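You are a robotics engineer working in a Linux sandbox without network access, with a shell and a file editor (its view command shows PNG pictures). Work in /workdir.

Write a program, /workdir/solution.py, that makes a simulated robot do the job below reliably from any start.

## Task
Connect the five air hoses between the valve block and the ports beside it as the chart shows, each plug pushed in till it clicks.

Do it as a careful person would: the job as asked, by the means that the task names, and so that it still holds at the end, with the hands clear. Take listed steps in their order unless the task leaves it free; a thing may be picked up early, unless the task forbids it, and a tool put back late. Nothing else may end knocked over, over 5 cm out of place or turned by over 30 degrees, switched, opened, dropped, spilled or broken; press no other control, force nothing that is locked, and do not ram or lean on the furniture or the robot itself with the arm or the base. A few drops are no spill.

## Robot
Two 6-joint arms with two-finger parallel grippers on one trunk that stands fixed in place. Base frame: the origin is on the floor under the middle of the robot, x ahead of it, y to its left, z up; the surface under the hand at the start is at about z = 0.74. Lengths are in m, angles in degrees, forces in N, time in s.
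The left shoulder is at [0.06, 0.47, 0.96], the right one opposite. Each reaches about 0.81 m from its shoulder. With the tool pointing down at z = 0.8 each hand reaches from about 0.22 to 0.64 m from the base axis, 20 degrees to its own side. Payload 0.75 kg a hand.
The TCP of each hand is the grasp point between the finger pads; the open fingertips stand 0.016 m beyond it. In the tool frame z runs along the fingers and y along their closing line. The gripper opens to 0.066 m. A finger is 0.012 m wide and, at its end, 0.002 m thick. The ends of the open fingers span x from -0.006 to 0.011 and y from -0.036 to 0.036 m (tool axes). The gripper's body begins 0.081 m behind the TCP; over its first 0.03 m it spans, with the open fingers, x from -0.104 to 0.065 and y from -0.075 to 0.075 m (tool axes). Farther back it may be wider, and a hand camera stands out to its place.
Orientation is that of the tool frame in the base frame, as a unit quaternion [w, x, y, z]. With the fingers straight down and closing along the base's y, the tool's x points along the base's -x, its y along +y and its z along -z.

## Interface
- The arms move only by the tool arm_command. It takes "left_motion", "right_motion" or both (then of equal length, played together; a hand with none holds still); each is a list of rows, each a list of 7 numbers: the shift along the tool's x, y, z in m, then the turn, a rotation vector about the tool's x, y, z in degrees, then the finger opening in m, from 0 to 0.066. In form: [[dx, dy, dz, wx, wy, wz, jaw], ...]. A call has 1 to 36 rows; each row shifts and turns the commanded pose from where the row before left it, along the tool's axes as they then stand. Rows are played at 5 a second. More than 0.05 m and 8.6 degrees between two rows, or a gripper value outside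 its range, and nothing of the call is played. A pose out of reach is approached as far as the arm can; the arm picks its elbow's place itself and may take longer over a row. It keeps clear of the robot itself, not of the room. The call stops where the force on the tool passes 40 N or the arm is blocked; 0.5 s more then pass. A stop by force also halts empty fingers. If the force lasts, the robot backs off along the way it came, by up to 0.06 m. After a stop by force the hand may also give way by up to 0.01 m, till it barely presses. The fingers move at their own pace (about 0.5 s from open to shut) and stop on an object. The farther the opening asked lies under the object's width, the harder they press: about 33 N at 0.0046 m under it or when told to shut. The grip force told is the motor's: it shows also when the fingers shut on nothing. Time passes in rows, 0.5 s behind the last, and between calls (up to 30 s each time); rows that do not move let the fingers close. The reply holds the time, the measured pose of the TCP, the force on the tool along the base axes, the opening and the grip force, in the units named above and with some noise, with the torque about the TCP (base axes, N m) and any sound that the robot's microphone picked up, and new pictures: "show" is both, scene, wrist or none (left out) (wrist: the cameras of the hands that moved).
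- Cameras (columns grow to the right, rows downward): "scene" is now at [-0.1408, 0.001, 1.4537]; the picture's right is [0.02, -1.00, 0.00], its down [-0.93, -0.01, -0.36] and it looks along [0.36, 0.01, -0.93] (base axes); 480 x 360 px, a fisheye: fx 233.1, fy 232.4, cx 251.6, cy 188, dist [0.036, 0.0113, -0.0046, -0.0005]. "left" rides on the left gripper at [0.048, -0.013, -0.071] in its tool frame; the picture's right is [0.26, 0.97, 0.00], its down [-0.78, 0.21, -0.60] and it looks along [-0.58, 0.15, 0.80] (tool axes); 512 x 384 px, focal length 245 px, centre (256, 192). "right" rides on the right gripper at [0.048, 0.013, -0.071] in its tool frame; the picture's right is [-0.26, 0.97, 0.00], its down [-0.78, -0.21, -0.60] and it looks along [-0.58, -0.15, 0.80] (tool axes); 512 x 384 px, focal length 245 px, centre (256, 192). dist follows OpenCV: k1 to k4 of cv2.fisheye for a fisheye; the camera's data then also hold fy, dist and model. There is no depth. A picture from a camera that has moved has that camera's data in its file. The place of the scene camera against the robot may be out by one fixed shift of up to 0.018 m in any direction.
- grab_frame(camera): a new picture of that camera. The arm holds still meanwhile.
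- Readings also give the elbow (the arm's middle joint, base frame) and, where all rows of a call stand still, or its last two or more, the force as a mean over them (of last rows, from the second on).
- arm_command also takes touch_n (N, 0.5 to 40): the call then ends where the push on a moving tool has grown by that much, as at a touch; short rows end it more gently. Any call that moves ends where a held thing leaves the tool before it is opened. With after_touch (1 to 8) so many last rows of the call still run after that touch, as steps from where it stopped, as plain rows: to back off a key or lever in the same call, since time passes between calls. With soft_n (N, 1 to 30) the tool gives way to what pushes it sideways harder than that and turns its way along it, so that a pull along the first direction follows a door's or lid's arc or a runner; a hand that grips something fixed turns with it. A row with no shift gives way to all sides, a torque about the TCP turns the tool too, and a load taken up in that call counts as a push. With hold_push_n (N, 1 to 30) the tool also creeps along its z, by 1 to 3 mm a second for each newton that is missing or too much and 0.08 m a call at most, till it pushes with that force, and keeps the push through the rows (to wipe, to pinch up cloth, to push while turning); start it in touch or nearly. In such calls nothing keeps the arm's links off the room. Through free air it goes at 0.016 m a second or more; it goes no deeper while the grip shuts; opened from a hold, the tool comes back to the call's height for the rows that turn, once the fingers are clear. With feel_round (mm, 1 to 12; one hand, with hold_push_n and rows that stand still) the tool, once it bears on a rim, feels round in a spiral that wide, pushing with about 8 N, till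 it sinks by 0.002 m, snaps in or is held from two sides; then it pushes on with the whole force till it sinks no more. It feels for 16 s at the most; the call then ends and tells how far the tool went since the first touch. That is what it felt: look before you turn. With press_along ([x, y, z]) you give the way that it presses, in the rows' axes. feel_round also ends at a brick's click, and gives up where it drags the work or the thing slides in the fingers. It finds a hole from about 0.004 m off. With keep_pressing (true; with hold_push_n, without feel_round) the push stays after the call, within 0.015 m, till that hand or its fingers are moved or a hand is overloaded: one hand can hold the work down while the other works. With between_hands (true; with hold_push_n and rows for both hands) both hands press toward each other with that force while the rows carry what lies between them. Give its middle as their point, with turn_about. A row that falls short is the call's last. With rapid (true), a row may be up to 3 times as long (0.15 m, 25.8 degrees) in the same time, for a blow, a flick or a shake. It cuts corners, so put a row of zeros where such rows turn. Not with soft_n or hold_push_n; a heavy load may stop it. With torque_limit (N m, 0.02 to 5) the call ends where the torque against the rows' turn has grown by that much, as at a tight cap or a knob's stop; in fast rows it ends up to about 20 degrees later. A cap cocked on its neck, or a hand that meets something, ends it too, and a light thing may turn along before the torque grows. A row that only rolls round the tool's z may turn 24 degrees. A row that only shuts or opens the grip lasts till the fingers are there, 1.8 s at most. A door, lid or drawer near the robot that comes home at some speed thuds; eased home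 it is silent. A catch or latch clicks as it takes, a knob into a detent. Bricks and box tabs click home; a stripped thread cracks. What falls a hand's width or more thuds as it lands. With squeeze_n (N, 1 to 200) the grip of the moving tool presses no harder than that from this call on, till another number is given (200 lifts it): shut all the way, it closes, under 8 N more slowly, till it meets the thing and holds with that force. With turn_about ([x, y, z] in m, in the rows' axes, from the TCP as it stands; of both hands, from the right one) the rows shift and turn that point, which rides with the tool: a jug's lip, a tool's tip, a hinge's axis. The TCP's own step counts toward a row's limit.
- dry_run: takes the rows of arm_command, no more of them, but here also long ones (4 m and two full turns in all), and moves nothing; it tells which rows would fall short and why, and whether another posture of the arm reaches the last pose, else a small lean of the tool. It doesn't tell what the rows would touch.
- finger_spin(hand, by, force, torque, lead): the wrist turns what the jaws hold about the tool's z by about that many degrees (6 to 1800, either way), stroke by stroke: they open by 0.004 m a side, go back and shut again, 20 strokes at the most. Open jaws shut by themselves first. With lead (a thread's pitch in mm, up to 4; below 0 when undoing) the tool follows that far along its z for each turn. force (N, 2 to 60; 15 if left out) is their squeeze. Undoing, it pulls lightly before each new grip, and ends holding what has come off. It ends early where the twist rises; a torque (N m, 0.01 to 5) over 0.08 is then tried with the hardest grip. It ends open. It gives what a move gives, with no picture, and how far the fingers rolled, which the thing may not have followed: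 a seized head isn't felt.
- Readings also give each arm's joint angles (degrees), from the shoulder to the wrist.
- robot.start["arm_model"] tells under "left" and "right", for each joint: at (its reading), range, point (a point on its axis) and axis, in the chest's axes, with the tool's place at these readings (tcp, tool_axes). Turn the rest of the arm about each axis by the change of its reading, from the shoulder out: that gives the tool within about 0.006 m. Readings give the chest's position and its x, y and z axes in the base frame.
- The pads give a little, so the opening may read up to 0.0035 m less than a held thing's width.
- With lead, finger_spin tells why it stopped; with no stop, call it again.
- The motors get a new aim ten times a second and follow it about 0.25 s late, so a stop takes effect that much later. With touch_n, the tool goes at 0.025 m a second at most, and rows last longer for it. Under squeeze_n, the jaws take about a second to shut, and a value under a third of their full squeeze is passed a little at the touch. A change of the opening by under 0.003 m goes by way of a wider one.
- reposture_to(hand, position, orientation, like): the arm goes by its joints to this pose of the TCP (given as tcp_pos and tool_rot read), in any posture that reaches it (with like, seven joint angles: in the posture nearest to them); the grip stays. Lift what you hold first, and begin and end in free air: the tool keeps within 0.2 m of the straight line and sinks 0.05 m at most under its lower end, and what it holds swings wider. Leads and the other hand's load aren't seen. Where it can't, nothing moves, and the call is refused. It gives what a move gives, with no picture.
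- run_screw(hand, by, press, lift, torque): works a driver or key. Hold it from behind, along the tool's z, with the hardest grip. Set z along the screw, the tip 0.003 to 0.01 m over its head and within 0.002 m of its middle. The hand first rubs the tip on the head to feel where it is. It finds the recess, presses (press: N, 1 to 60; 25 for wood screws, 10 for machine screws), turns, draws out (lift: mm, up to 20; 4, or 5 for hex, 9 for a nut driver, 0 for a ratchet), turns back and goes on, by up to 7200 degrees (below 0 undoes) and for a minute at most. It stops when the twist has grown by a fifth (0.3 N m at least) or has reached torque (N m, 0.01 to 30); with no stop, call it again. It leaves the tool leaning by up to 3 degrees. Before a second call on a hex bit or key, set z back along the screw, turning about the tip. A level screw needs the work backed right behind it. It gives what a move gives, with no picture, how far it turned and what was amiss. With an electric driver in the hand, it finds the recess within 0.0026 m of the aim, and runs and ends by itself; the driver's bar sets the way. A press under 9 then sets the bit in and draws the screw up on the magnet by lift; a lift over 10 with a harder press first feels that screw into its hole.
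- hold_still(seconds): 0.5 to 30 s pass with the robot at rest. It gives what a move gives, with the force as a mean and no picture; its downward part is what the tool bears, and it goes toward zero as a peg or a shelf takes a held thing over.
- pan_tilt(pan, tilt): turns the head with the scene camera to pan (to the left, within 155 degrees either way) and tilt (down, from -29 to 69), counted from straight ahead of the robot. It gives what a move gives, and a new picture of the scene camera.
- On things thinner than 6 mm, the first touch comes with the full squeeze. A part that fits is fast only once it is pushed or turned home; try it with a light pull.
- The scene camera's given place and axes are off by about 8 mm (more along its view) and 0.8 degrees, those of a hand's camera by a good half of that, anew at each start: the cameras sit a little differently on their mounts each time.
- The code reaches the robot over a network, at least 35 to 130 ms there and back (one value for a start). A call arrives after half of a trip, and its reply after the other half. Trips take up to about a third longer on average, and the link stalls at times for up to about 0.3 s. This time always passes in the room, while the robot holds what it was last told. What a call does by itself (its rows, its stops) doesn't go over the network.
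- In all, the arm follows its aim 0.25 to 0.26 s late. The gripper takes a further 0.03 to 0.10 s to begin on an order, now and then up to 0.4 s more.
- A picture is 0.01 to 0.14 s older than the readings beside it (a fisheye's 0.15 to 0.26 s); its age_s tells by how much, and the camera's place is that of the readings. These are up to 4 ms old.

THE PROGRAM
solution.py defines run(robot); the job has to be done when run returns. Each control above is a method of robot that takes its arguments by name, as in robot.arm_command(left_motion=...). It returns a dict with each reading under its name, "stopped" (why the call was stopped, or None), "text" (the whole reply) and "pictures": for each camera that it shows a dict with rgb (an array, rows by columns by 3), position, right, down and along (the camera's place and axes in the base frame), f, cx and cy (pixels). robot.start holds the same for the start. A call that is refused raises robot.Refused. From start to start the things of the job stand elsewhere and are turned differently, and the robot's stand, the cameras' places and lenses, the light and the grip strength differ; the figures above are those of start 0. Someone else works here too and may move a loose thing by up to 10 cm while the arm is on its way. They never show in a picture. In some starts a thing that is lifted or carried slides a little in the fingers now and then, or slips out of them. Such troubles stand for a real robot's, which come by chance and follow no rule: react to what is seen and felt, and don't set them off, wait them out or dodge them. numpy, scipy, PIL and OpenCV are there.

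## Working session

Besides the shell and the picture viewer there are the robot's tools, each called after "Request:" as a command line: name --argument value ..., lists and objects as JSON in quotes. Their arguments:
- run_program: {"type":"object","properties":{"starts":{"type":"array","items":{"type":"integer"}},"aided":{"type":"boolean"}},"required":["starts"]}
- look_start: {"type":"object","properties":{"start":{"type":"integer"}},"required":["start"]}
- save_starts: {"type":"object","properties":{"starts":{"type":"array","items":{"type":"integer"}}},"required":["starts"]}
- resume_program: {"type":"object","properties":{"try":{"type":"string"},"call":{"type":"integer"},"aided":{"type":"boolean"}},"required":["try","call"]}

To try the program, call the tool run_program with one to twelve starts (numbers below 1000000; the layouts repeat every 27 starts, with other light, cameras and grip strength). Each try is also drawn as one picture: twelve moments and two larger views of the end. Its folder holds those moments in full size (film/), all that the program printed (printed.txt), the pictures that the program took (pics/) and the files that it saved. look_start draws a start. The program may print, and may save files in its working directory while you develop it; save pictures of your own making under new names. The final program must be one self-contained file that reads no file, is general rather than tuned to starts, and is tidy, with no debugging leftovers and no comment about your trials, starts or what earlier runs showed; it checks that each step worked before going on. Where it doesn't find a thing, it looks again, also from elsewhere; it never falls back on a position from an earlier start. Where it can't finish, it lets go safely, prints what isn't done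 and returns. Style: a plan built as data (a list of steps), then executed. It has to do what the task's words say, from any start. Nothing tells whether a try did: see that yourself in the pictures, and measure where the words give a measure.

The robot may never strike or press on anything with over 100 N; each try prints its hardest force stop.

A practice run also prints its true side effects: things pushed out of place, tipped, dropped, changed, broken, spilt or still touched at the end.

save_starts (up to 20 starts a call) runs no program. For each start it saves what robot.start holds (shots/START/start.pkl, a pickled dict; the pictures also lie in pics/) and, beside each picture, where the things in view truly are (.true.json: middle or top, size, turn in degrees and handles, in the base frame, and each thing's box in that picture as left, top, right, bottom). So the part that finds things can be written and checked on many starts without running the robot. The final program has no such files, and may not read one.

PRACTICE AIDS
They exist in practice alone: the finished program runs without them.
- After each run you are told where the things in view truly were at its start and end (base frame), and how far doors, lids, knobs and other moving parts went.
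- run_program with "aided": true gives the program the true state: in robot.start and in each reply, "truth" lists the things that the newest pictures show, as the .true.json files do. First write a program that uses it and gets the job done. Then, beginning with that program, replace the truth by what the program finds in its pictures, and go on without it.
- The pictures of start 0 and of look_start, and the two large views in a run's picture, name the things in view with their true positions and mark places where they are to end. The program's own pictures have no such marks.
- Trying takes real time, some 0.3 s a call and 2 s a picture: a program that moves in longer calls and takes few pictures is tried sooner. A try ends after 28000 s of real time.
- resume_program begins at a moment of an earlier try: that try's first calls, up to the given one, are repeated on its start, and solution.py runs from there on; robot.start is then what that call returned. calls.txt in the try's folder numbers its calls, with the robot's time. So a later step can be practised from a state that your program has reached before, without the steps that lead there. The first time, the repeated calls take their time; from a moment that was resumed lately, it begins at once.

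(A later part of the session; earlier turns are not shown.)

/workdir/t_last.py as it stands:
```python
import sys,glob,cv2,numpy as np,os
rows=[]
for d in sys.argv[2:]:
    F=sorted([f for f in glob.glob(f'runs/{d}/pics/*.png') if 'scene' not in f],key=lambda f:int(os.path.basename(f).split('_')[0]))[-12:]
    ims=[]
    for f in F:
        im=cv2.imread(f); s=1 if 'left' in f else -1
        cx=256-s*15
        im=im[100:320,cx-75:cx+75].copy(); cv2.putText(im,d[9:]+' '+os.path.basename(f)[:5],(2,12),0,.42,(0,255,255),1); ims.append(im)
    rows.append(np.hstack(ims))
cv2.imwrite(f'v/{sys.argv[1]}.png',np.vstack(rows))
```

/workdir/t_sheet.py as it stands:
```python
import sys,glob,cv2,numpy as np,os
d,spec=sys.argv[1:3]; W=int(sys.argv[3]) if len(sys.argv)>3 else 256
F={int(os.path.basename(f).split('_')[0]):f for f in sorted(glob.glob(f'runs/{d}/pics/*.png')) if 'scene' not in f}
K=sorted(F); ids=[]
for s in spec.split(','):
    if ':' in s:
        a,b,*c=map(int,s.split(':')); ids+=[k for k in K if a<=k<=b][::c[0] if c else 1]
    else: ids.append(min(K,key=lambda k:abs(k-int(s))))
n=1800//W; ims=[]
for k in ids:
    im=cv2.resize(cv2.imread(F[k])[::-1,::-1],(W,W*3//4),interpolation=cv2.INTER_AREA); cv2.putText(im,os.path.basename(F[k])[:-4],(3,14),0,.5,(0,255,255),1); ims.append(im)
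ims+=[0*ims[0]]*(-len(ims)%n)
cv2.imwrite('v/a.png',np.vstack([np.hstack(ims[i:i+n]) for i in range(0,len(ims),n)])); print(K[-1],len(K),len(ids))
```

Request:
run_program --starts '[234,246,247,248,249,250,251,252,253,255,256,261]'

```text
start 234: the program ran to its end; ended at 1098 s after 508 calls; force stops 0; side effects: none; picture: runs/041_start234/film.png
truly, at the start (base frame, m): blue air hose middle [0.465, -0.098, 0.743]; blue hose plug middle [0.456, 0.135, 0.748], turned -178.0 degrees; blue hose plug middle [0.474, -0.331, 0.748], turned -178.0 degrees; white air hose middle [0.5, -0.023, 0.743]; white hose plug middle [0.504, 0.21, 0.748], turned 179.0 degrees; white hose plug middle [0.497, -0.256, 0.748], turned 179.0 degrees; red air hose middle [0.37, 0.01, 0.743]; red hose plug middle [0.376, 0.243, 0.748], turned 178.0 degrees; red hose plug middle [0.363, -0.223, 0.748], turned 178.0 degrees; green air hose middle [0.312, -0.106, 0.743]; green hose plug middle [0.315, 0.127, 0.748], turned 179.0 degrees; green hose plug middle [0.308, -0.339, 0.748], turned 179.0 degrees; yellow air hose middle [0.296, 0.02, 0.743]; yellow hose plug middle [0.314, 0.252, 0.748], turned 175.0 degrees; yellow hose plug middle [0.277, -0.213, 0.748], turned 175.0 degrees
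truly, at the end (base frame, m): blue air hose middle [0.391, 0.129, 0.76]; blue hose plug middle [0.499, 0.025, 0.785], turned -90.0 degrees; white air hose middle [0.397, -0.065, 0.762]; white hose plug middle [0.499, 0.07, 0.785], turned 90.0 degrees; red air hose middle [0.383, 0.06, 0.761]; red hose plug middle [0.499, 0.155, 0.785], turned 89.0 degrees; red hose plug middle [0.499, -0.02, 0.785], turned -90.0 degrees; green air hose middle [0.388, -0.171, 0.76]; green hose plug middle [0.499, -0.11, 0.785], turned 90.0 degrees; yellow air hose middle [0.393, -0.194, 0.762]; yellow hose plug middle [0.499, -0.065, 0.785], turned 90.0 degrees; yellow hose plug middle [0.499, -0.325, 0.785], turned -90.0 degrees; red-banded pack middle [0.307, -0.574, 0.765], turned 0.0 degrees; blue-banded pack middle [0.392, -0.574, 0.765], turned 0.0 degrees; yellow-banded pack middle [0.477, -0.574, 0.765], turned 0.0 degrees; green-banded pack middle [0.562, -0.574, 0.765], turned 0.0 degrees
truly, parts that move: order carton left bottom flap turns from 90 (shut) to 0 (open) degrees: 0 at the start, 0 to 0 on the way, 0 at the end
  trouble: the white plug is no longer where it was seen
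  trouble: something is in the fingers' way
white hose: joins 1 and SUCK
blue hose: joins 2 and FOLD
red hose: joins 3 and BACK
yellow hose: joins 4 and EJECT
green hose: joins 5 and BLOW

start 246: the program ran to its end; ended at 942 s after 440 calls; force stops 0; side effects: none; picture: runs/041_start246/film.png
truly, at the start (base frame, m): blue air hose middle [0.478, -0.03, 0.743]; blue hose plug middle [0.462, 0.203, 0.748], turned -176.0 degrees; blue hose plug middle [0.494, -0.262, 0.748], turned -176.0 degrees; white air hose middle [0.414, -0.007, 0.743]; white hose plug middle [0.419, 0.226, 0.748], turned 179.0 degrees; white hose plug middle [0.409, -0.24, 0.748], turned 179.0 degrees; red air hose middle [0.337, 0.046, 0.744]; red hose plug middle [0.339, 0.279, 0.748], turned -180.0 degrees; red hose plug middle [0.339, -0.186, 0.748], turned -172.0 degrees; green air hose middle [0.34, -0.059, 0.743]; green hose plug middle [0.308, 0.17, 0.748], turned -175.0 degrees; green hose plug middle [0.364, -0.289, 0.748], turned -179.0 degrees; yellow air hose middle [0.287, 0.02, 0.743]; yellow hose plug middle [0.294, 0.253, 0.748], turned 178.0 degrees; yellow hose plug middle [0.28, -0.213, 0.748], turned 178.0 degrees
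truly, at the end (base frame, m): blue air hose middle [0.387, 0.135, 0.76]; blue hose plug middle [0.499, 0.025, 0.785], turned -90.0 degrees; white air hose middle [0.396, -0.064, 0.759]; white hose plug middle [0.499, 0.07, 0.785], turned 91.0 degrees; red air hose middle [0.382, 0.065, 0.761]; red hose plug middle [0.499, 0.155, 0.785], turned 90.0 degrees; red hose plug middle [0.499, -0.02, 0.785], turned -90.0 degrees; green air hose middle [0.381, -0.189, 0.76]; yellow air hose middle [0.393, -0.195, 0.765]; yellow hose plug middle [0.499, -0.065, 0.785], turned 90.0 degrees; yellow hose plug middle [0.499, -0.325, 0.785], turned -90.0 degrees; red-banded pack middle [0.307, -0.574, 0.765], turned 0.0 degrees; blue-banded pack middle [0.392, -0.574, 0.765], turned 0.0 degrees; yellow-banded pack middle [0.477, -0.574, 0.765], turned 0.0 degrees; green-banded pack middle [0.562, -0.574, 0.765], turned 0.0 degrees
white hose: joins 1 and SUCK
blue hose: joins 2 and FOLD
red hose: joins 3 and BACK
yellow hose: joins 4 and EJECT
green hose: joins 5 and BLOW

start 247: the program ran to its end; ended at 1532 s after 657 calls; force stops 1, the hardest at 42 N; side effects: none; picture: runs/041_start247/film.png
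truly, at the start (base frame, m): blue air hose middle [0.469, 0.085, 0.743]; blue hose plug middle [0.473, 0.318, 0.748], turned 179.0 degrees; blue hose plug middle [0.465, -0.148, 0.748], turned 179.0 degrees; white air hose middle [0.433, -0.165, 0.743]; white hose plug middle [0.455, 0.067, 0.748], turned 178.0 degrees; white hose plug middle [0.401, -0.396, 0.748], turned 172.0 degrees; red air hose middle [0.431, 0.0, 0.744]; red hose plug middle [0.423, 0.233, 0.748], turned -179.0 degrees; red hose plug middle [0.466, -0.228, 0.748], turned -159.0 degrees; green air hose middle [0.354, 0.042, 0.743]; green hose plug middle [0.326, 0.274, 0.748], turned -173.0 degrees; green hose plug middle [0.383, -0.189, 0.748], turned -173.0 degrees; yellow air hose middle [0.278, 0.062, 0.743]; yellow hose plug middle [0.281, 0.295, 0.748], turned 179.0 degrees; yellow hose plug middle [0.276, -0.171, 0.748], turned 179.0 degrees
truly, at the end (base frame, m): blue air hose middle [0.387, 0.131, 0.761]; blue hose plug middle [0.499, 0.025, 0.785], turned -90.0 degrees; white air hose middle [0.396, -0.062, 0.76]; white hose plug middle [0.499, 0.07, 0.784], turned 91.0 degrees; red air hose middle [0.404, 0.016, 0.763]; red hose plug middle [0.498, 0.155, 0.785], turned 91.0 degrees; red hose plug middle [0.499, -0.02, 0.785], turned -90.0 degrees; green air hose middle [0.381, -0.186, 0.759]; green hose plug middle [0.499, -0.11, 0.785], turned 90.0 degrees; yellow air hose middle [0.393, -0.195, 0.765]; yellow hose plug middle [0.499, -0.065, 0.785], turned 90.0 degrees; yellow hose plug middle [0.499, -0.325, 0.785], turned -90.0 degrees; red-banded pack middle [0.307, -0.574, 0.765], turned 0.0 degrees; blue-banded pack middle [0.392, -0.575, 0.765], turned 0.0 degrees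; yellow-banded pack middle [0.477, -0.574, 0.765], turned 0.0 degrees; green-banded pack middle [0.562, -0.574, 0.765], turned 0.0 degrees
  trouble: the fingers do not hold the thing
  trouble: the hose is caught
  trouble: the right arm was stopped in row 5 (right hand): the force on the tool passed its limit at 42 N (the readings are from after the stop); the commanded pose is now the measured one
  trouble: the right arm was stopped in row 2 (right hand): the held thing left the tool; the commanded pose is now the measured one
  trouble: the right arm was stopped in row 4 (right hand): the held thing left the tool; the commanded pose is now the measured one
white hose: joins 1 and SUCK
blue hose: joins 2 and FOLD
red hose: joins 3 and BACK
yellow hose: joins 4 and EJECT
green hose: joins 5 and BLOW

start 248: the program ran to its end; ended at 1151 s after 497 calls; force stops 0; side effects: none; picture: runs/041_start248/film.png
truly, at the start (base frame, m): blue air hose middle [0.467, -0.029, 0.744]; blue hose plug middle [0.476, 0.201, 0.748], turned 170.0 degrees; blue hose plug middle [0.441, -0.254, 0.748], turned 158.0 degrees; white air hose middle [0.422, -0.184, 0.743]; white hose plug middle [0.498, 0.035, 0.748], turned 162.0 degrees; white hose plug middle [0.359, -0.408, 0.748], turned 163.0 degrees; red air hose middle [0.389, 0.017, 0.743]; red hose plug middle [0.394, 0.25, 0.748], turned 179.0 degrees; red hose plug middle [0.383, -0.216, 0.748], turned 179.0 degrees; green air hose middle [0.356, -0.079, 0.743]; green hose plug middle [0.34, 0.153, 0.748], turned -176.0 degrees; green hose plug middle [0.371, -0.312, 0.748], turned -176.0 degrees; yellow air hose middle [0.278, 0.019, 0.743]; yellow hose plug middle [0.279, 0.252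, 0.748], turned 180.0 degrees; yellow hose plug middle [0.278, -0.214, 0.748], turned 180.0 degrees
truly, at the end (base frame, m): blue air hose middle [0.39, 0.075, 0.762]; blue hose plug middle [0.499, 0.195, 0.785], turned 91.0 degrees; blue hose plug middle [0.499, -0.025, 0.785], turned -90.0 degrees; white air hose middle [0.399, -0.117, 0.758]; white hose plug middle [0.499, 0.02, 0.785], turned 90.0 degrees; red air hose middle [0.387, -0.004, 0.763]; red hose plug middle [0.499, 0.105, 0.785], turned 90.0 degrees; red hose plug middle [0.499, -0.07, 0.785], turned -90.0 degrees; green air hose middle [0.382, -0.235, 0.76]; green hose plug middle [0.499, -0.31, 0.785], turned -90.0 degrees; yellow air hose middle [0.393, -0.246, 0.765]; yellow hose plug middle [0.499, -0.115, 0.784], turned 90.0 degrees; yellow hose plug middle [0.499, -0.375, 0.785], turned -90.0 degrees; red-banded pack middle [0.307, -0.624, 0.765], turned 0.0 degrees; blue-banded pack middle [0.392, -0.624, 0.765], turned 0.0 degrees; five-cup stack middle [0.52, 0.58, 0.773], turned -115.0 degrees
  trouble: the blue plug is no longer where it was seen
white hose: joins 1 and SUCK
blue hose: joins 2 and FOLD
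red hose: joins 3 and BACK
yellow hose: joins 4 and EJECT
green hose: joins 5 and BLOW

start 249: the program ran to its end; ended at 1283 s after 560 calls; force stops 0; side effects: none; picture: runs/041_start249/film.png
truly, at the start (base frame, m): blue air hose middle [0.429, 0.07, 0.743]; blue hose plug middle [0.417, 0.303, 0.748], turned -177.0 degrees; blue hose plug middle [0.442, -0.162, 0.748], turned -175.0 degrees; white air hose middle [0.432, -0.067, 0.744]; white hose plug middle [0.489, 0.157, 0.748], turned 168.0 degrees; white hose plug middle [0.328, -0.27, 0.748], turned 135.0 degrees; red air hose middle [0.359, -0.129, 0.743]; red hose plug middle [0.365, 0.104, 0.748], turned -179.0 degrees; red hose plug middle [0.351, -0.362, 0.748], turned 179.0 degrees; green air hose middle [0.359, -0.154, 0.744]; green hose plug middle [0.318, 0.069, 0.748], turned 174.0 degrees; green hose plug middle [0.411, -0.377, 0.748], turned -178.0 degrees; yellow air hose middle [0.3, 0.077, 0.743]; yellow hose plug middle [0.305, 0.31, 0.748], turned 179.0 degrees; yellow hose plug middle [0.295, -0.156, 0.748], turned 179.0 degrees; air line chart middle [0.758, -0.108, 0.923], turned -102.0 degrees
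truly, at the end (base frame, m): blue air hose middle [0.391, 0.131, 0.759]; blue hose plug middle [0.499, 0.245, 0.785], turned 90.0 degrees; blue hose plug middle [0.499, 0.025, 0.785], turned -90.0 degrees; white air hose middle [0.399, -0.065, 0.762]; white hose plug middle [0.499, 0.07, 0.785], turned 90.0 degrees; red air hose middle [0.387, 0.045, 0.76]; red hose plug middle [0.499, 0.155, 0.785], turned 90.0 degrees; red hose plug middle [0.499, -0.02, 0.785], turned -89.0 degrees; green air hose middle [0.382, -0.179, 0.759]; green hose plug middle [0.499, -0.11, 0.785], turned 90.0 degrees; yellow air hose middle [0.393, -0.195, 0.764]; yellow hose plug middle [0.499, -0.065, 0.785], turned 90.0 degrees; yellow hose plug middle [0.499, -0.325, 0.785], turned -90.0 degrees; red-banded pack middle [0.307, -0.574, 0.765], turned 0.0 degrees; blue-banded pack middle [0.392, -0.574, 0.765], turned 0.0 degrees; yellow-banded pack middle [0.477, -0.574, 0.765], turned 0.0 degrees
  trouble: the red plug is no longer where it was seen
  trouble: the red plug is no longer where it was seen
  trouble: the fingers do not hold the thing
  trouble: another hose lies between the fingers
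white hose: joins 1 and SUCK
blue hose: joins 2 and FOLD
red hose: joins 3 and BACK
yellow hose: joins 4 and EJECT
green hose: joins 5 and BLOW

start 250: the program ran to its end; ended at 1908 s after 813 calls; force stops 0; side effects: none; picture: runs/041_start250/film.png
truly, at the start (base frame, m): blue air hose middle [0.498, -0.011, 0.744]; blue hose plug middle [0.463, -0.241, 0.748], turned 166.0 degrees; white air hose middle [0.487, -0.187, 0.743]; white hose plug middle [0.48, 0.045, 0.748], turned -179.0 degrees; white hose plug middle [0.493, -0.42, 0.748], turned -178.0 degrees; red air hose middle [0.38, -0.133, 0.743]; red hose plug middle [0.374, 0.097, 0.748], turned 174.0 degrees; red hose plug middle [0.384, -0.363, 0.748], turned 173.0 degrees; green air hose middle [0.41, -0.055, 0.744]; green hose plug middle [0.442, 0.173, 0.748], turned 178.0 degrees; green hose plug middle [0.337, -0.273, 0.748], turned 165.0 degrees; yellow air hose middle [0.294, -0.167, 0.743]; yellow hose plug middle [0.279, 0.066, 0.748], turned -176.0 degrees; yellow hose plug middle [0.309, -0.399, 0.748], turned -176.0 degrees
truly, at the end (base frame, m): blue air hose middle [0.423, 0.013, 0.764]; blue hose plug middle [0.499, 0.145, 0.785], turned 90.0 degrees; blue hose plug middle [0.499, -0.075, 0.785], turned -90.0 degrees; white air hose middle [0.4, -0.159, 0.763]; white hose plug middle [0.499, -0.03, 0.785], turned 91.0 degrees; white hose plug middle [0.499, -0.295, 0.785], turned -90.0 degrees; red air hose middle [0.426, -0.083, 0.769]; red hose plug middle [0.499, 0.055, 0.785], turned -89.0 degrees; green air hose middle [0.388, -0.273, 0.762]; green hose plug middle [0.499, -0.36, 0.785], turned -90.0 degrees; yellow air hose middle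 [0.393, -0.293, 0.763]; yellow hose plug middle [0.499, -0.425, 0.785], turned -90.0 degrees; red-banded pack middle [0.307, -0.674, 0.765], turned 0.0 degrees; blue-banded pack middle [0.392, -0.674, 0.765], turned 0.0 degrees; stiff clear sleeve middle [0.64, 0.495, 0.819], turned -90.0 degrees; yellow-banded pack middle [0.477, -0.674, 0.765], turned 0.0 degrees
  trouble: the blue plug is no longer where it was seen
  trouble: the fingers do not hold the thing
  trouble: the red plug is no longer where it was seen
  trouble: the red plug is no longer where it was seen
  trouble: the right arm was stopped in row 6 (right hand): the held thing left the tool; the commanded pose is now the measured one
  trouble: the fingers do not hold the thing
  trouble: the fingers do not hold the thing
  trouble: the red plug is no longer where it was seen
  trouble: the fingers do not hold the thing
  trouble: the red hose is not connected
  trouble: a connected hose lies between the fingers
white hose: joins 1 and SUCK
blue hose: joins 2 and FOLD
red hose: joins 3 and BACK
yellow hose: joins 4 and EJECT
green hose: joins 5 and BLOW

start 251: the program ran to its end; ended at 962 s after 451 calls; force stops 0; side effects: none; picture: runs/041_start251/film.png
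truly, at the start (base frame, m): blue air hose middle [0.456, 0.081, 0.743]; blue hose plug middle [0.461, 0.314, 0.748], turned 179.0 degrees; blue hose plug middle [0.45, -0.152, 0.748], turned 179.0 degrees; white air hose middle [0.468, -0.077, 0.743]; white hose plug middle [0.474, 0.156, 0.748], turned 178.0 degrees; white hose plug middle [0.462, -0.31, 0.748], turned 178.0 degrees; red air hose middle [0.398, 0.091, 0.743]; red hose plug middle [0.423, 0.323, 0.748], turned 174.0 degrees; red hose plug middle [0.372, -0.141, 0.748], turned 174.0 degrees; green air hose middle [0.419, -0.069, 0.743]; green hose plug middle [0.418, 0.164, 0.748], turned -180.0 degrees; green hose plug middle [0.421, -0.302, 0.748], turned -180.0 degrees; yellow air hose middle [0.303, -0.08, 0.743]; yellow hose plug middle [0.296, 0.153, 0.748], turned -178.0 degrees; yellow hose plug middle [0.31, -0.313, 0.748], turned -178.0 degrees
truly, at the end (base frame, m): blue air hose middle [0.389, 0.122, 0.763]; blue hose plug middle [0.499, 0.245, 0.785], turned 90.0 degrees; blue hose plug middle [0.499, 0.025, 0.785], turned -90.0 degrees; white air hose middle [0.395, -0.061, 0.76]; white hose plug middle [0.499, 0.07, 0.784], turned 91.0 degrees; red air hose middle [0.382, 0.06, 0.762]; red hose plug middle [0.499, 0.155, 0.785], turned 90.0 degrees; red hose plug middle [0.499, -0.02, 0.785], turned -90.0 degrees; green air hose middle [0.384, -0.203, 0.76]; green hose plug middle [0.499, -0.11, 0.785], turned -70.0 degrees; yellow air hose middle [0.393, -0.195, 0.765]; yellow hose plug middle [0.499, -0.065, 0.785], turned 89.0 degrees; yellow hose plug middle [0.499, -0.325, 0.785], turned -90.0 degrees; red-banded pack middle [0.307, -0.574, 0.765], turned 0.0 degrees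; blue-banded pack middle [0.392, -0.574, 0.765], turned 0.0 degrees; yellow-banded pack middle [0.477, -0.574, 0.765], turned 0.0 degrees
white hose: joins 1 and SUCK
blue hose: joins 2 and FOLD
red hose: joins 3 and BACK
yellow hose: joins 4 and EJECT
green hose: joins 5 and BLOW

start 252: the program ran to its end; ended at 1403 s after 615 calls; force stops 0; side effects: none; picture: runs/041_start252/film.png
truly, at the start (base frame, m): blue air hose middle [0.48, 0.098, 0.743]; blue hose plug middle [0.496, 0.33, 0.748], turned 176.0 degrees; blue hose plug middle [0.465, -0.135, 0.748], turned 176.0 degrees; white air hose middle [0.484, -0.045, 0.743]; white hose plug middle [0.498, 0.188, 0.748], turned 176.0 degrees; white hose plug middle [0.468, -0.278, 0.748], turned 176.0 degrees; red air hose middle [0.379, -0.128, 0.744]; red hose plug middle [0.344, 0.102, 0.748], turned -167.0 degrees; red hose plug middle [0.404, -0.36, 0.748], turned -174.0 degrees; green air hose middle [0.305, -0.1, 0.743]; green hose plug middle [0.318, 0.132, 0.748], turned 177.0 degrees; green hose plug middle [0.291, -0.333, 0.748], turned 176.0 degrees; yellow air hose middle [0.35, 0.049, 0.744]; yellow hose plug middle [0.417, 0.271, 0.748], turned 165.0 degrees; yellow hose plug middle [0.246, -0.157, 0.748], turned 142.0 degrees
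truly, at the end (base frame, m): blue air hose middle [0.393, 0.12, 0.76]; blue hose plug middle [0.499, 0.025, 0.785], turned -90.0 degrees; white air hose middle [0.398, -0.055, 0.759]; white hose plug middle [0.499, 0.07, 0.785], turned 89.0 degrees; red air hose middle [0.401, 0.025, 0.764]; red hose plug middle [0.499, 0.155, 0.785], turned 90.0 degrees; red hose plug middle [0.499, -0.02, 0.785], turned -90.0 degrees; green air hose middle [0.383, -0.177, 0.759]; green hose plug middle [0.499, -0.11, 0.785], turned 90.0 degrees; green hose plug middle [0.499, -0.26, 0.785], turned -90.0 degrees; yellow air hose middle [0.395, -0.189, 0.765]; yellow hose plug middle [0.499, -0.065, 0.785], turned 90.0 degrees; yellow hose plug middle [0.499, -0.325, 0.785], turned -91.0 degrees; red-banded pack middle [0.307, -0.574, 0.765], turned 0.0 degrees; blue-banded pack middle [0.392, -0.574, 0.765], turned 0.0 degrees; yellow-banded pack middle [0.477, -0.574, 0.765], turned 0.0 degrees
  trouble: the left arm was stopped in row 6 (left hand): the held thing left the tool; the commanded pose is now the measured one
  trouble: the right arm was stopped in row 2 (right hand): the held thing left the tool; the commanded pose is now the measured one
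white hose: joins 1 and SUCK
blue hose: joins 2 and FOLD
red hose: joins 3 and BACK
yellow hose: joins 4 and EJECT
green hose: joins 5 and BLOW

start 253: the program ran to its end; ended at 1066 s after 479 calls; force stops 0; side effects: none; picture: runs/041_start253/film.png
truly, at the start (base frame, m): blue air hose middle [0.48, -0.031, 0.743]; blue hose plug middle [0.479, 0.202, 0.748], turned -180.0 degrees; blue hose plug middle [0.48, -0.264, 0.748], turned -180.0 degrees; white air hose middle [0.436, -0.159, 0.743]; white hose plug middle [0.419, 0.073, 0.748], turned -176.0 degrees; white hose plug middle [0.454, -0.392, 0.748], turned -176.0 degrees; red air hose middle [0.372, 0.033, 0.744]; red hose plug middle [0.368, 0.263, 0.748], turned -171.0 degrees; red hose plug middle [0.327, -0.193, 0.748], turned 168.0 degrees; green air hose middle [0.343, -0.097, 0.744]; green hose plug middle [0.257, 0.116, 0.748], turned -142.0 degrees; green hose plug middle [0.382, -0.325, 0.748], turned -173.0 degrees; yellow air hose middle [0.311, 0.014, 0.743]; yellow hose plug middle [0.327, 0.246, 0.748], turned 178.0 degrees; yellow hose plug middle [0.294, -0.218, 0.748], turned 176.0 degrees
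truly, at the end (base frame, m): blue air hose middle [0.387, 0.136, 0.761]; blue hose plug middle [0.499, 0.025, 0.785], turned -90.0 degrees; white air hose middle [0.396, -0.062, 0.759]; white hose plug middle [0.499, 0.07, 0.784], turned 90.0 degrees; red air hose middle [0.385, 0.054, 0.761]; red hose plug middle [0.499, 0.155, 0.785], turned 90.0 degrees; red hose plug middle [0.499, -0.02, 0.785], turned -90.0 degrees; green air hose middle [0.383, -0.174, 0.759]; green hose plug middle [0.499, -0.11, 0.785], turned 90.0 degrees; yellow air hose middle [0.393, -0.196, 0.764]; yellow hose plug middle [0.499, -0.065, 0.785], turned 90.0 degrees; yellow hose plug middle [0.499, -0.325, 0.785], turned -89.0 degrees; red-banded pack middle [0.307, -0.574, 0.765], turned 0.0 degrees; blue-banded pack middle [0.392, -0.574, 0.765], turned 0.0 degrees; yellow-banded pack middle [0.477, -0.574, 0.765], turned 0.0 degrees; green-banded pack middle [0.562, -0.574, 0.765], turned 0.0 degrees
white hose: joins 1 and SUCK
blue hose: joins 2 and FOLD
red hose: joins 3 and BACK
yellow hose: joins 4 and EJECT
green hose: joins 5 and BLOW

start 255: the program ran to its end; ended at 1678 s after 643 calls; force stops 0; side effects: none; picture: runs/041_start255/film.png
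truly, at the start (base frame, m): blue air hose middle [0.468, -0.008, 0.744]; blue hose plug middle [0.512, 0.22, 0.748], turned 170.0 degrees; blue hose plug middle [0.4, -0.23, 0.748], turned 158.0 degrees; white air hose middle [0.454, -0.204, 0.744]; white hose plug middle [0.486, 0.027, 0.748], turned 171.0 degrees; white hose plug middle [0.426, -0.435, 0.748], turned 175.0 degrees; red air hose middle [0.469, -0.126, 0.743]; red hose plug middle [0.471, 0.106, 0.748], turned 176.0 degrees; red hose plug middle [0.49, -0.357, 0.748], turned -172.0 degrees; green air hose middle [0.316, -0.2, 0.743]; green hose plug middle [0.337, 0.032, 0.748], turned 175.0 degrees; green hose plug middle [0.296, -0.432, 0.748], turned 175.0 degrees; yellow air hose middle [0.294, -0.052, 0.743]; yellow hose plug middle [0.307, 0.18, 0.748], turned 177.0 degrees; yellow hose plug middle [0.281, -0.285, 0.748], turned 177.0 degrees; blue-banded pack middle [0.392, -0.674, 0.765], turned 0.0 degrees
truly, at the end (base frame, m): blue air hose middle [0.391, 0.027, 0.761]; blue hose plug middle [0.499, 0.145, 0.785], turned 90.0 degrees; white air hose middle [0.397, -0.16, 0.759]; white hose plug middle [0.499, -0.03, 0.785], turned 91.0 degrees; white hose plug middle [0.499, -0.295, 0.785], turned -90.0 degrees; red air hose middle [0.393, -0.034, 0.764]; red hose plug middle [0.499, 0.055, 0.785], turned 87.0 degrees; green air hose middle [0.388, -0.271, 0.76]; green hose plug middle [0.499, -0.36, 0.785], turned -90.0 degrees; yellow air hose middle [0.393, -0.294, 0.762]; yellow hose plug middle [0.499, -0.425, 0.785], turned -90.0 degrees; five-cup stack middle [0.52, 0.53, 0.773], turned -115.0 degrees; red-banded pack middle [0.307, -0.674, 0.765], turned 0.0 degrees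; blue-banded pack middle [0.392, -0.674, 0.765], turned 0.0 degrees; stiff clear sleeve middle [0.64, 0.495, 0.819], turned -90.0 degrees; yellow-banded pack middle [0.477, -0.674, 0.765], turned 0.0 degrees
  trouble: the left arm was stopped in row 3 (left hand): the held thing left the tool; the commanded pose is now the measured one
  trouble: the fingers do not hold the thing
  trouble: the red plug is no longer where it was seen
  trouble: the red plug is no longer where it was seen
  trouble: the fingers do not hold the thing
  trouble: the red plug is no longer where it was seen
  trouble: something is in the fingers' way
white hose: joins 1 and SUCK
blue hose: joins 2 and FOLD
red hose: joins 3 and BACK
yellow hose: joins 4 and EJECT
green hose: joins 5 and BLOW

start 256: the program ran to its end; ended at 1714 s after 709 calls; force stops 0; side effects: none; picture: runs/041_start256/film.png
truly, at the start (base frame, m): blue air hose middle [0.489, -0.082, 0.743]; blue hose plug middle [0.485, 0.151, 0.748], turned -178.0 degrees; blue hose plug middle [0.493, -0.315, 0.748], turned -179.0 degrees; white air hose middle [0.409, 0.027, 0.743]; white hose plug middle [0.417, 0.258, 0.748], turned -180.0 degrees; white hose plug middle [0.359, -0.197, 0.748], turned 157.0 degrees; red air hose middle [0.369, 0.006, 0.743]; red hose plug middle [0.359, 0.239, 0.748], turned -178.0 degrees; red hose plug middle [0.377, -0.227, 0.748], turned -177.0 degrees; green air hose middle [0.427, -0.177, 0.743]; green hose plug middle [0.466, 0.052, 0.748], turned 175.0 degrees; green hose plug middle [0.372, -0.404, 0.748], turned 166.0 degrees; yellow air hose middle [0.284, 0.028, 0.743]; yellow hose plug middle [0.278, 0.261, 0.748], turned -179.0 degrees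; yellow hose plug middle [0.289, -0.205, 0.748], turned -179.0 degrees; air line chart middle [0.741, -0.144, 0.923], turned -71.0 degrees
truly, at the end (base frame, m): blue air hose middle [0.388, 0.136, 0.759]; blue hose plug middle [0.499, 0.245, 0.785], turned 90.0 degrees; blue hose plug middle [0.499, 0.025, 0.785], turned -90.0 degrees; white air hose middle [0.445, -0.079, 0.762]; white hose plug middle [0.499, 0.07, 0.785], turned 90.0 degrees; red air hose middle [0.433, 0.012, 0.762]; red hose plug middle [0.499, 0.155, 0.785], turned -89.0 degrees; red hose plug middle [0.499, -0.02, 0.785], turned 89.0 degrees; green air hose middle [0.383, -0.196, 0.759]; green hose plug middle [0.499, -0.11, 0.785], turned 90.0 degrees; yellow air hose middle [0.393, -0.195, 0.765]; yellow hose plug middle [0.499, -0.065, 0.785], turned 90.0 degrees; yellow hose plug middle [0.499, -0.325, 0.785], turned -90.0 degrees; red-banded pack middle [0.307, -0.574, 0.765], turned 0.0 degrees; blue-banded pack middle [0.392, -0.574, 0.765], turned 0.0 degrees; yellow-banded pack middle [0.477, -0.574, 0.765], turned 0.0 degrees
  trouble: something is in the fingers' way
  trouble: something is in the fingers' way
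  trouble: the hose is caught
white hose: joins 1 and SUCK
blue hose: joins 2 and FOLD
red hose: joins 3 and BACK
yellow hose: joins 4 and EJECT
green hose: joins 5 and BLOW

start 261: the program ran to its end; ended at 1218 s after 546 calls; force stops 0; side effects: none; picture: runs/041_start261/film.png
truly, at the start (base frame, m): blue air hose middle [0.465, -0.098, 0.743]; blue hose plug middle [0.456, 0.135, 0.748], turned -178.0 degrees; blue hose plug middle [0.474, -0.331, 0.748], turned -178.0 degrees; white air hose middle [0.5, -0.023, 0.743]; white hose plug middle [0.504, 0.21, 0.748], turned 179.0 degrees; white hose plug middle [0.497, -0.256, 0.748], turned 179.0 degrees; red air hose middle [0.37, 0.01, 0.743]; red hose plug middle [0.376, 0.243, 0.748], turned 178.0 degrees; red hose plug middle [0.363, -0.223, 0.748], turned 178.0 degrees; green air hose middle [0.312, -0.106, 0.743]; green hose plug middle [0.315, 0.127, 0.748], turned 179.0 degrees; green hose plug middle [0.308, -0.339, 0.748], turned 179.0 degrees; yellow air hose middle [0.296, 0.02, 0.743]; yellow hose plug middle [0.314, 0.252, 0.748], turned 175.0 degrees; yellow hose plug middle [0.277, -0.213, 0.748], turned 175.0 degrees
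truly, at the end (base frame, m): blue air hose middle [0.387, 0.132, 0.76]; blue hose plug middle [0.499, 0.025, 0.785], turned -90.0 degrees; white air hose middle [0.397, -0.053, 0.765]; white hose plug middle [0.499, 0.07, 0.785], turned 91.0 degrees; red air hose middle [0.393, 0.038, 0.761]; red hose plug middle [0.499, 0.155, 0.785], turned 90.0 degrees; red hose plug middle [0.499, -0.02, 0.785], turned -90.0 degrees; green air hose middle [0.382, -0.181, 0.76]; yellow air hose middle [0.394, -0.197, 0.767]; yellow hose plug middle [0.499, -0.065, 0.785], turned 90.0 degrees; yellow hose plug middle [0.499, -0.325, 0.785], turned 115.0 degrees; red-banded pack middle [0.307, -0.574, 0.765], turned 0.0 degrees; blue-banded pack middle [0.392, -0.574, 0.765], turned 0.0 degrees; yellow-banded pack middle [0.477, -0.574, 0.765], turned 0.0 degrees; green-banded pack middle [0.562, -0.574, 0.765], turned 0.0 degrees; five-cup stack middle [0.52, 0.63, 0.773], turned -115.0 degrees
  trouble: the fingers do not hold the thing
  trouble: the right arm was stopped in row 4 (right hand): the held thing left the tool; the commanded pose is now the measured one
white hose: joins 1 and SUCK
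blue hose: joins 2 and FOLD
red hose: joins 3 and BACK
yellow hose: joins 4 and EJECT
green hose: joins 5 and BLOW
```

```bash
cd /workdir && sed -i 's/\[-12:\]/[-14:]/; s/cx-75:cx+75/cx-66:cx+66/' t_last.py && python t_last.py a 041_start234 041_start246 041_start247 041_start248 041_start249 041_start250 && python t_last.py b 041_start251 041_start252 041_start253 041_start255 041_start256 041_start261
```

```text
(no output)
```

View /workdir/v/a.png

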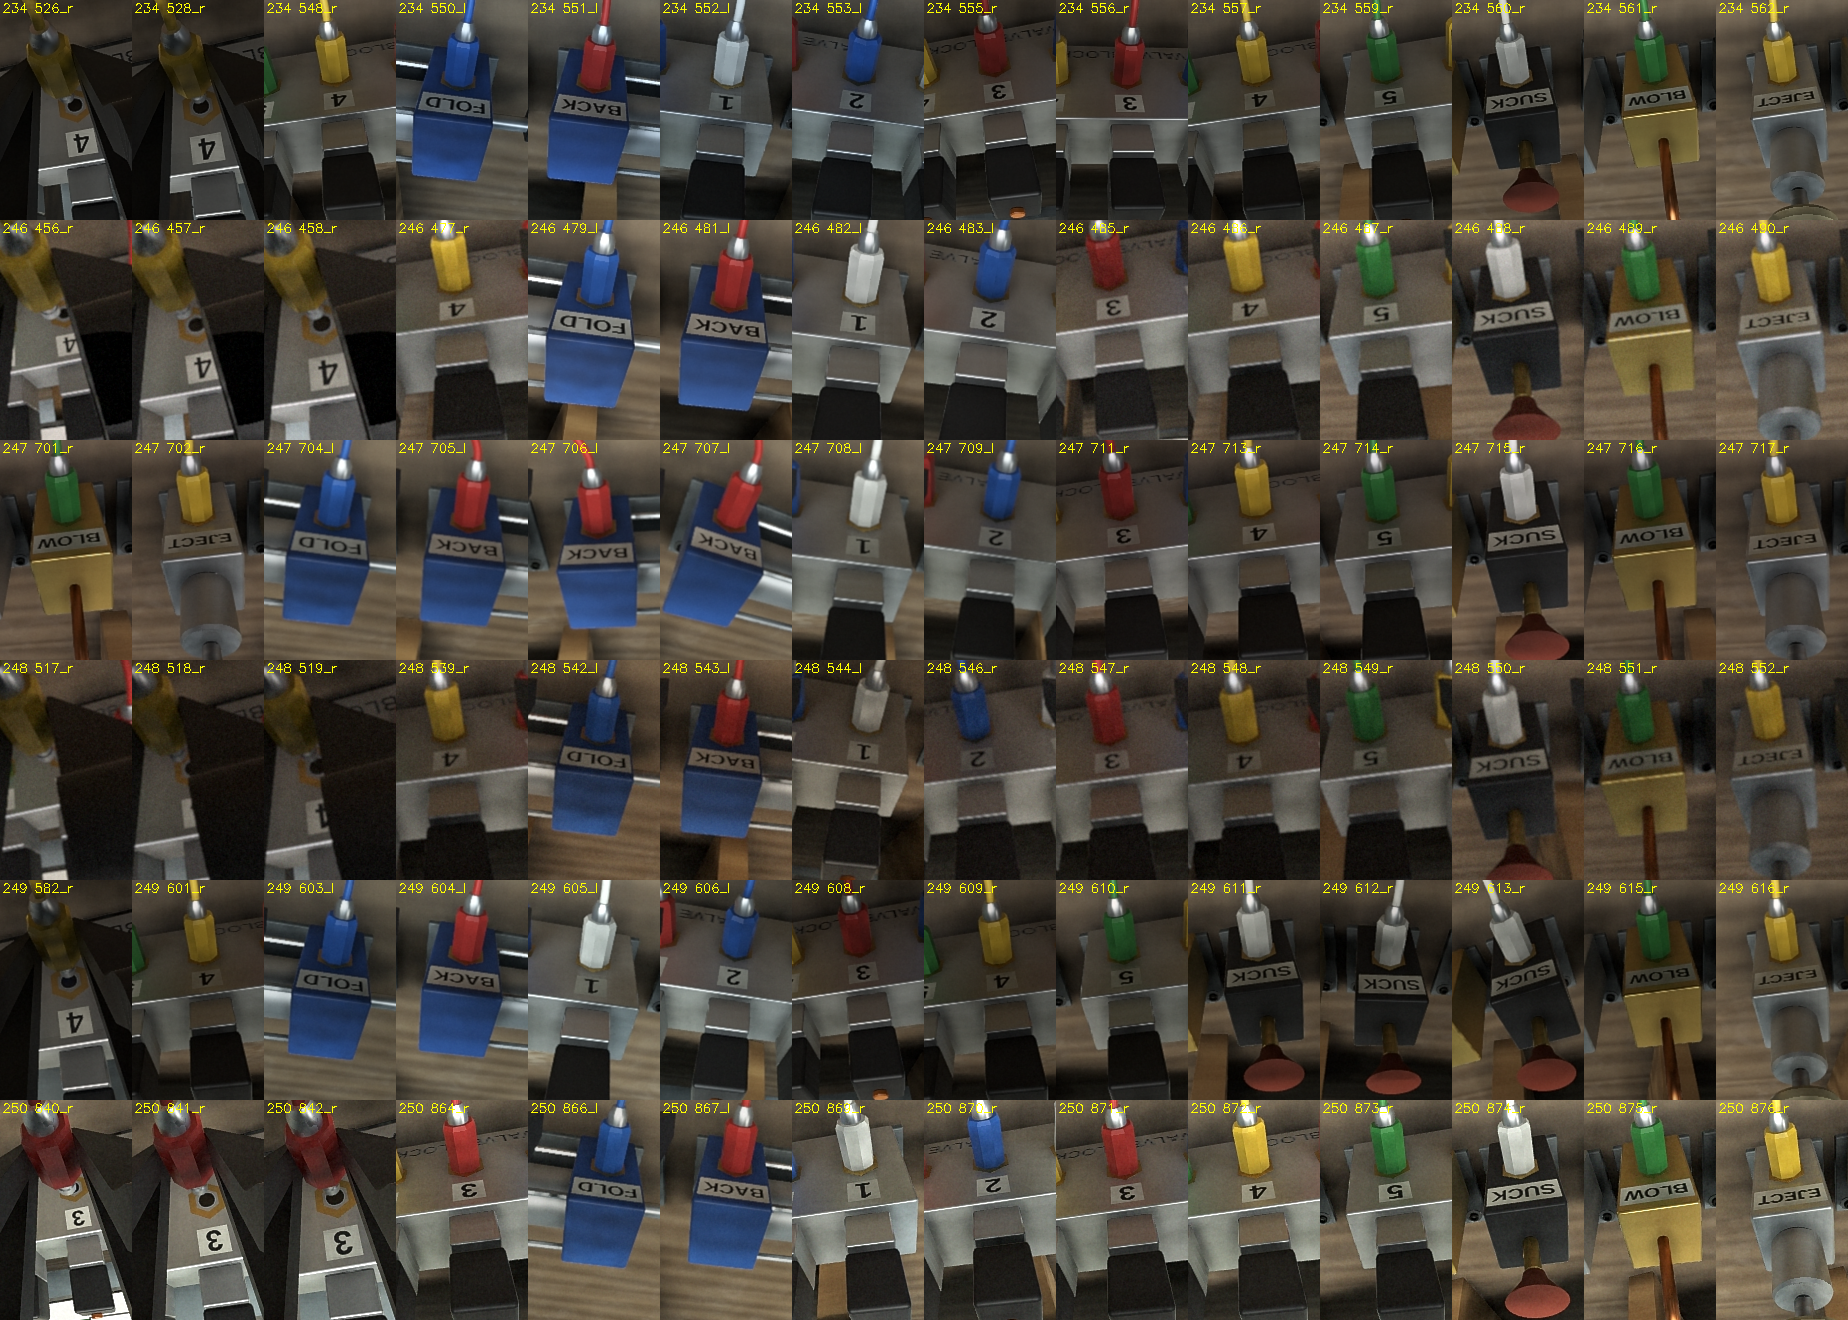

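View /workdir/v/b.png

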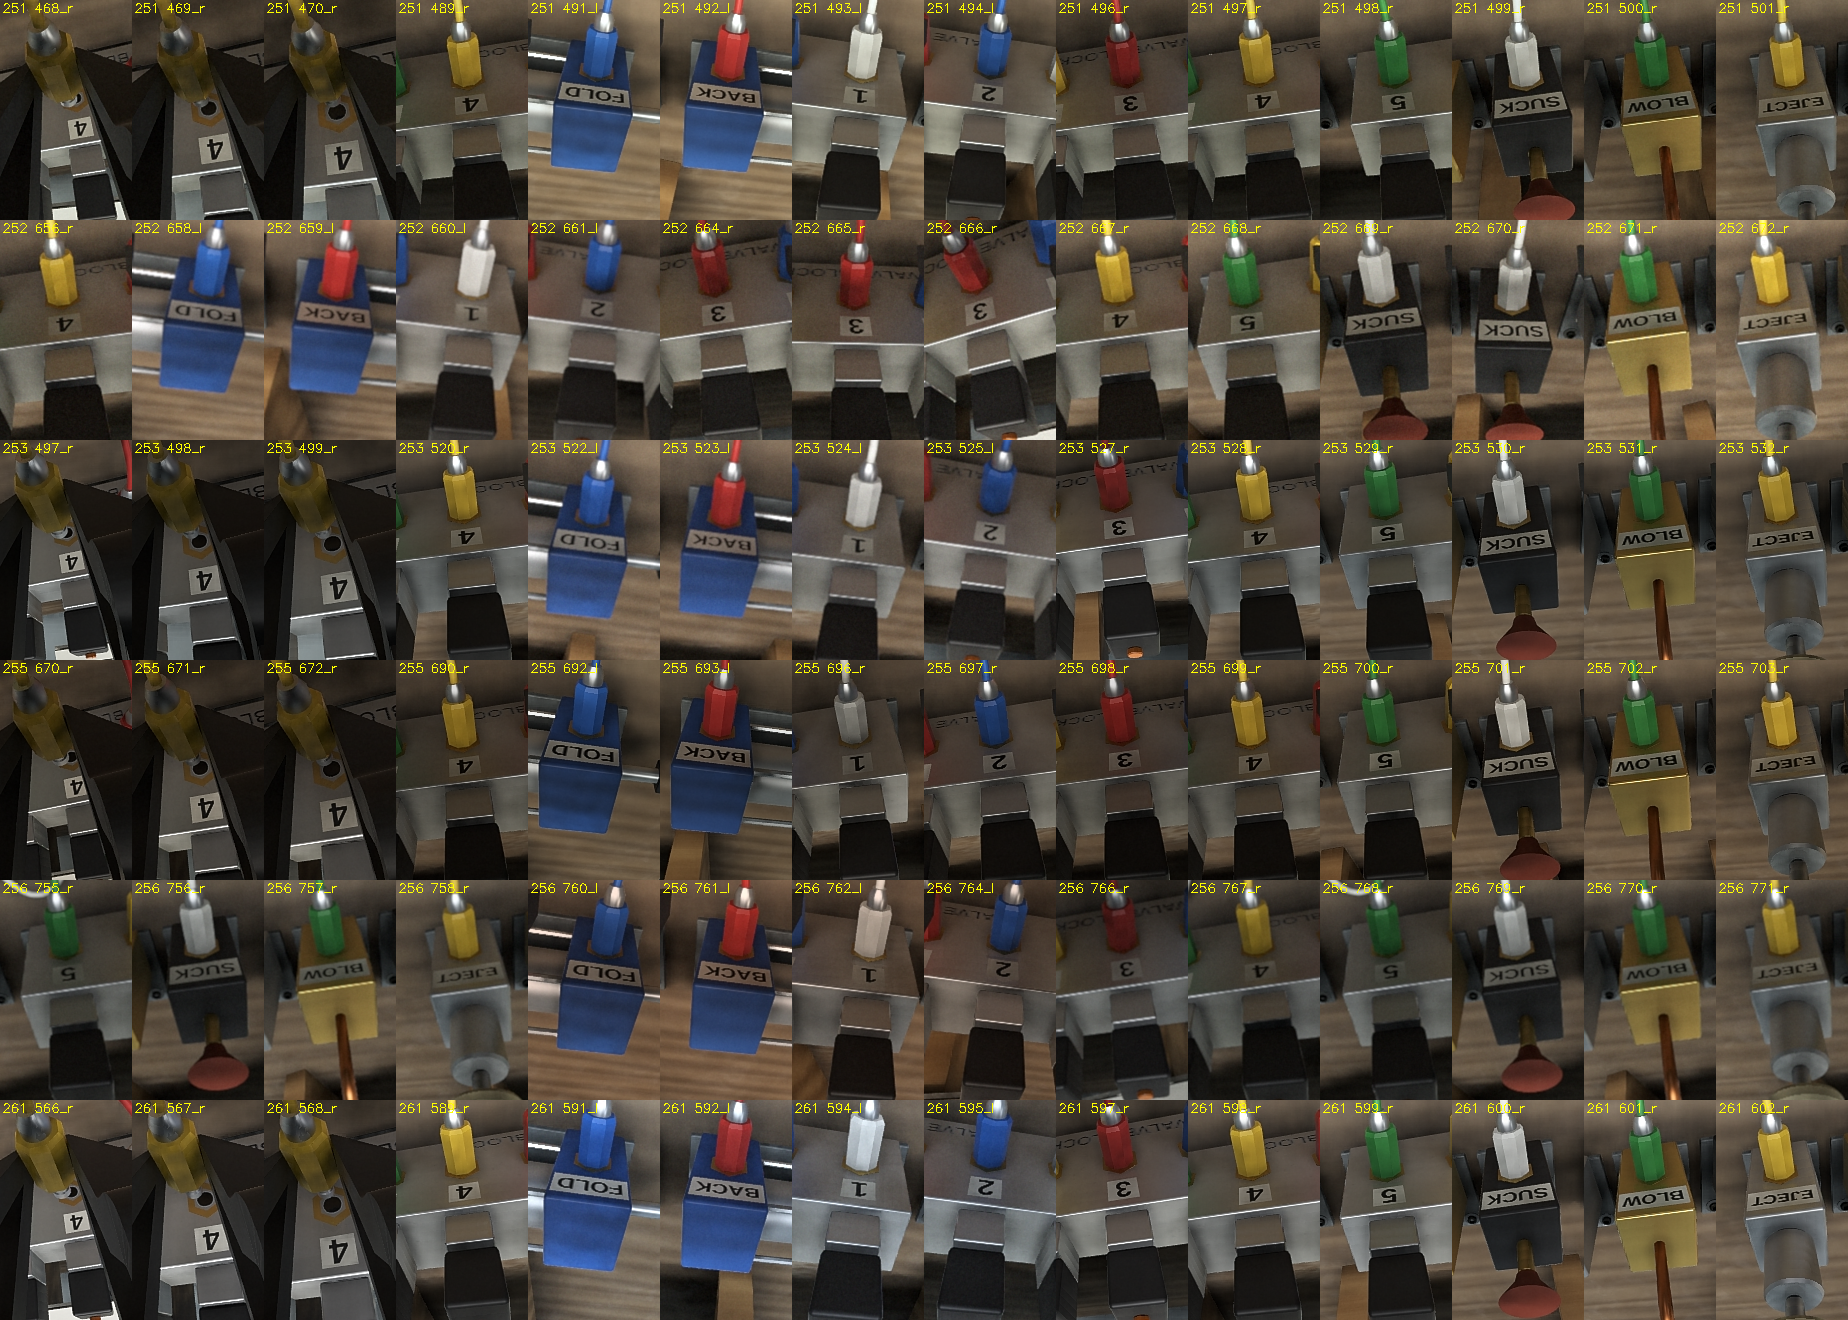

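```bash
cd /workdir && python t_sheet.py 041_start247 430:700:2 200 && cp v/a.png v/b.png && python t_sheet.py 041_start256 560:756:2 200 && python - <<'E'
import cv2,numpy as np
cv2.imwrite('v/a.png',np.vstack([cv2.imread('v/b.png'),np.full((12,1800,3),255,np.uint8),cv2.imread('v/a.png')]))
E
cmp solution.py final_040.py && grep -n -i -E "open\(|pickle|imwrite|truth|debug|trial|start [0-9]|TODO|truetype|load\(" solution.py; grep -n "print(" solution.py; python -m pyflakes solution.py 2>&1 | head
```

```text
717 218 38
771 226 31
1791:            print(f"  trouble: {trouble}")
1880:        print("NOT done: no hose is connected")
1884:        print(f"{colour} hose: " + (f"NOT connected to {missing}" if missing else f"joins {' and '.join(ports)}"))
python3.13: No module named pyflakes
```

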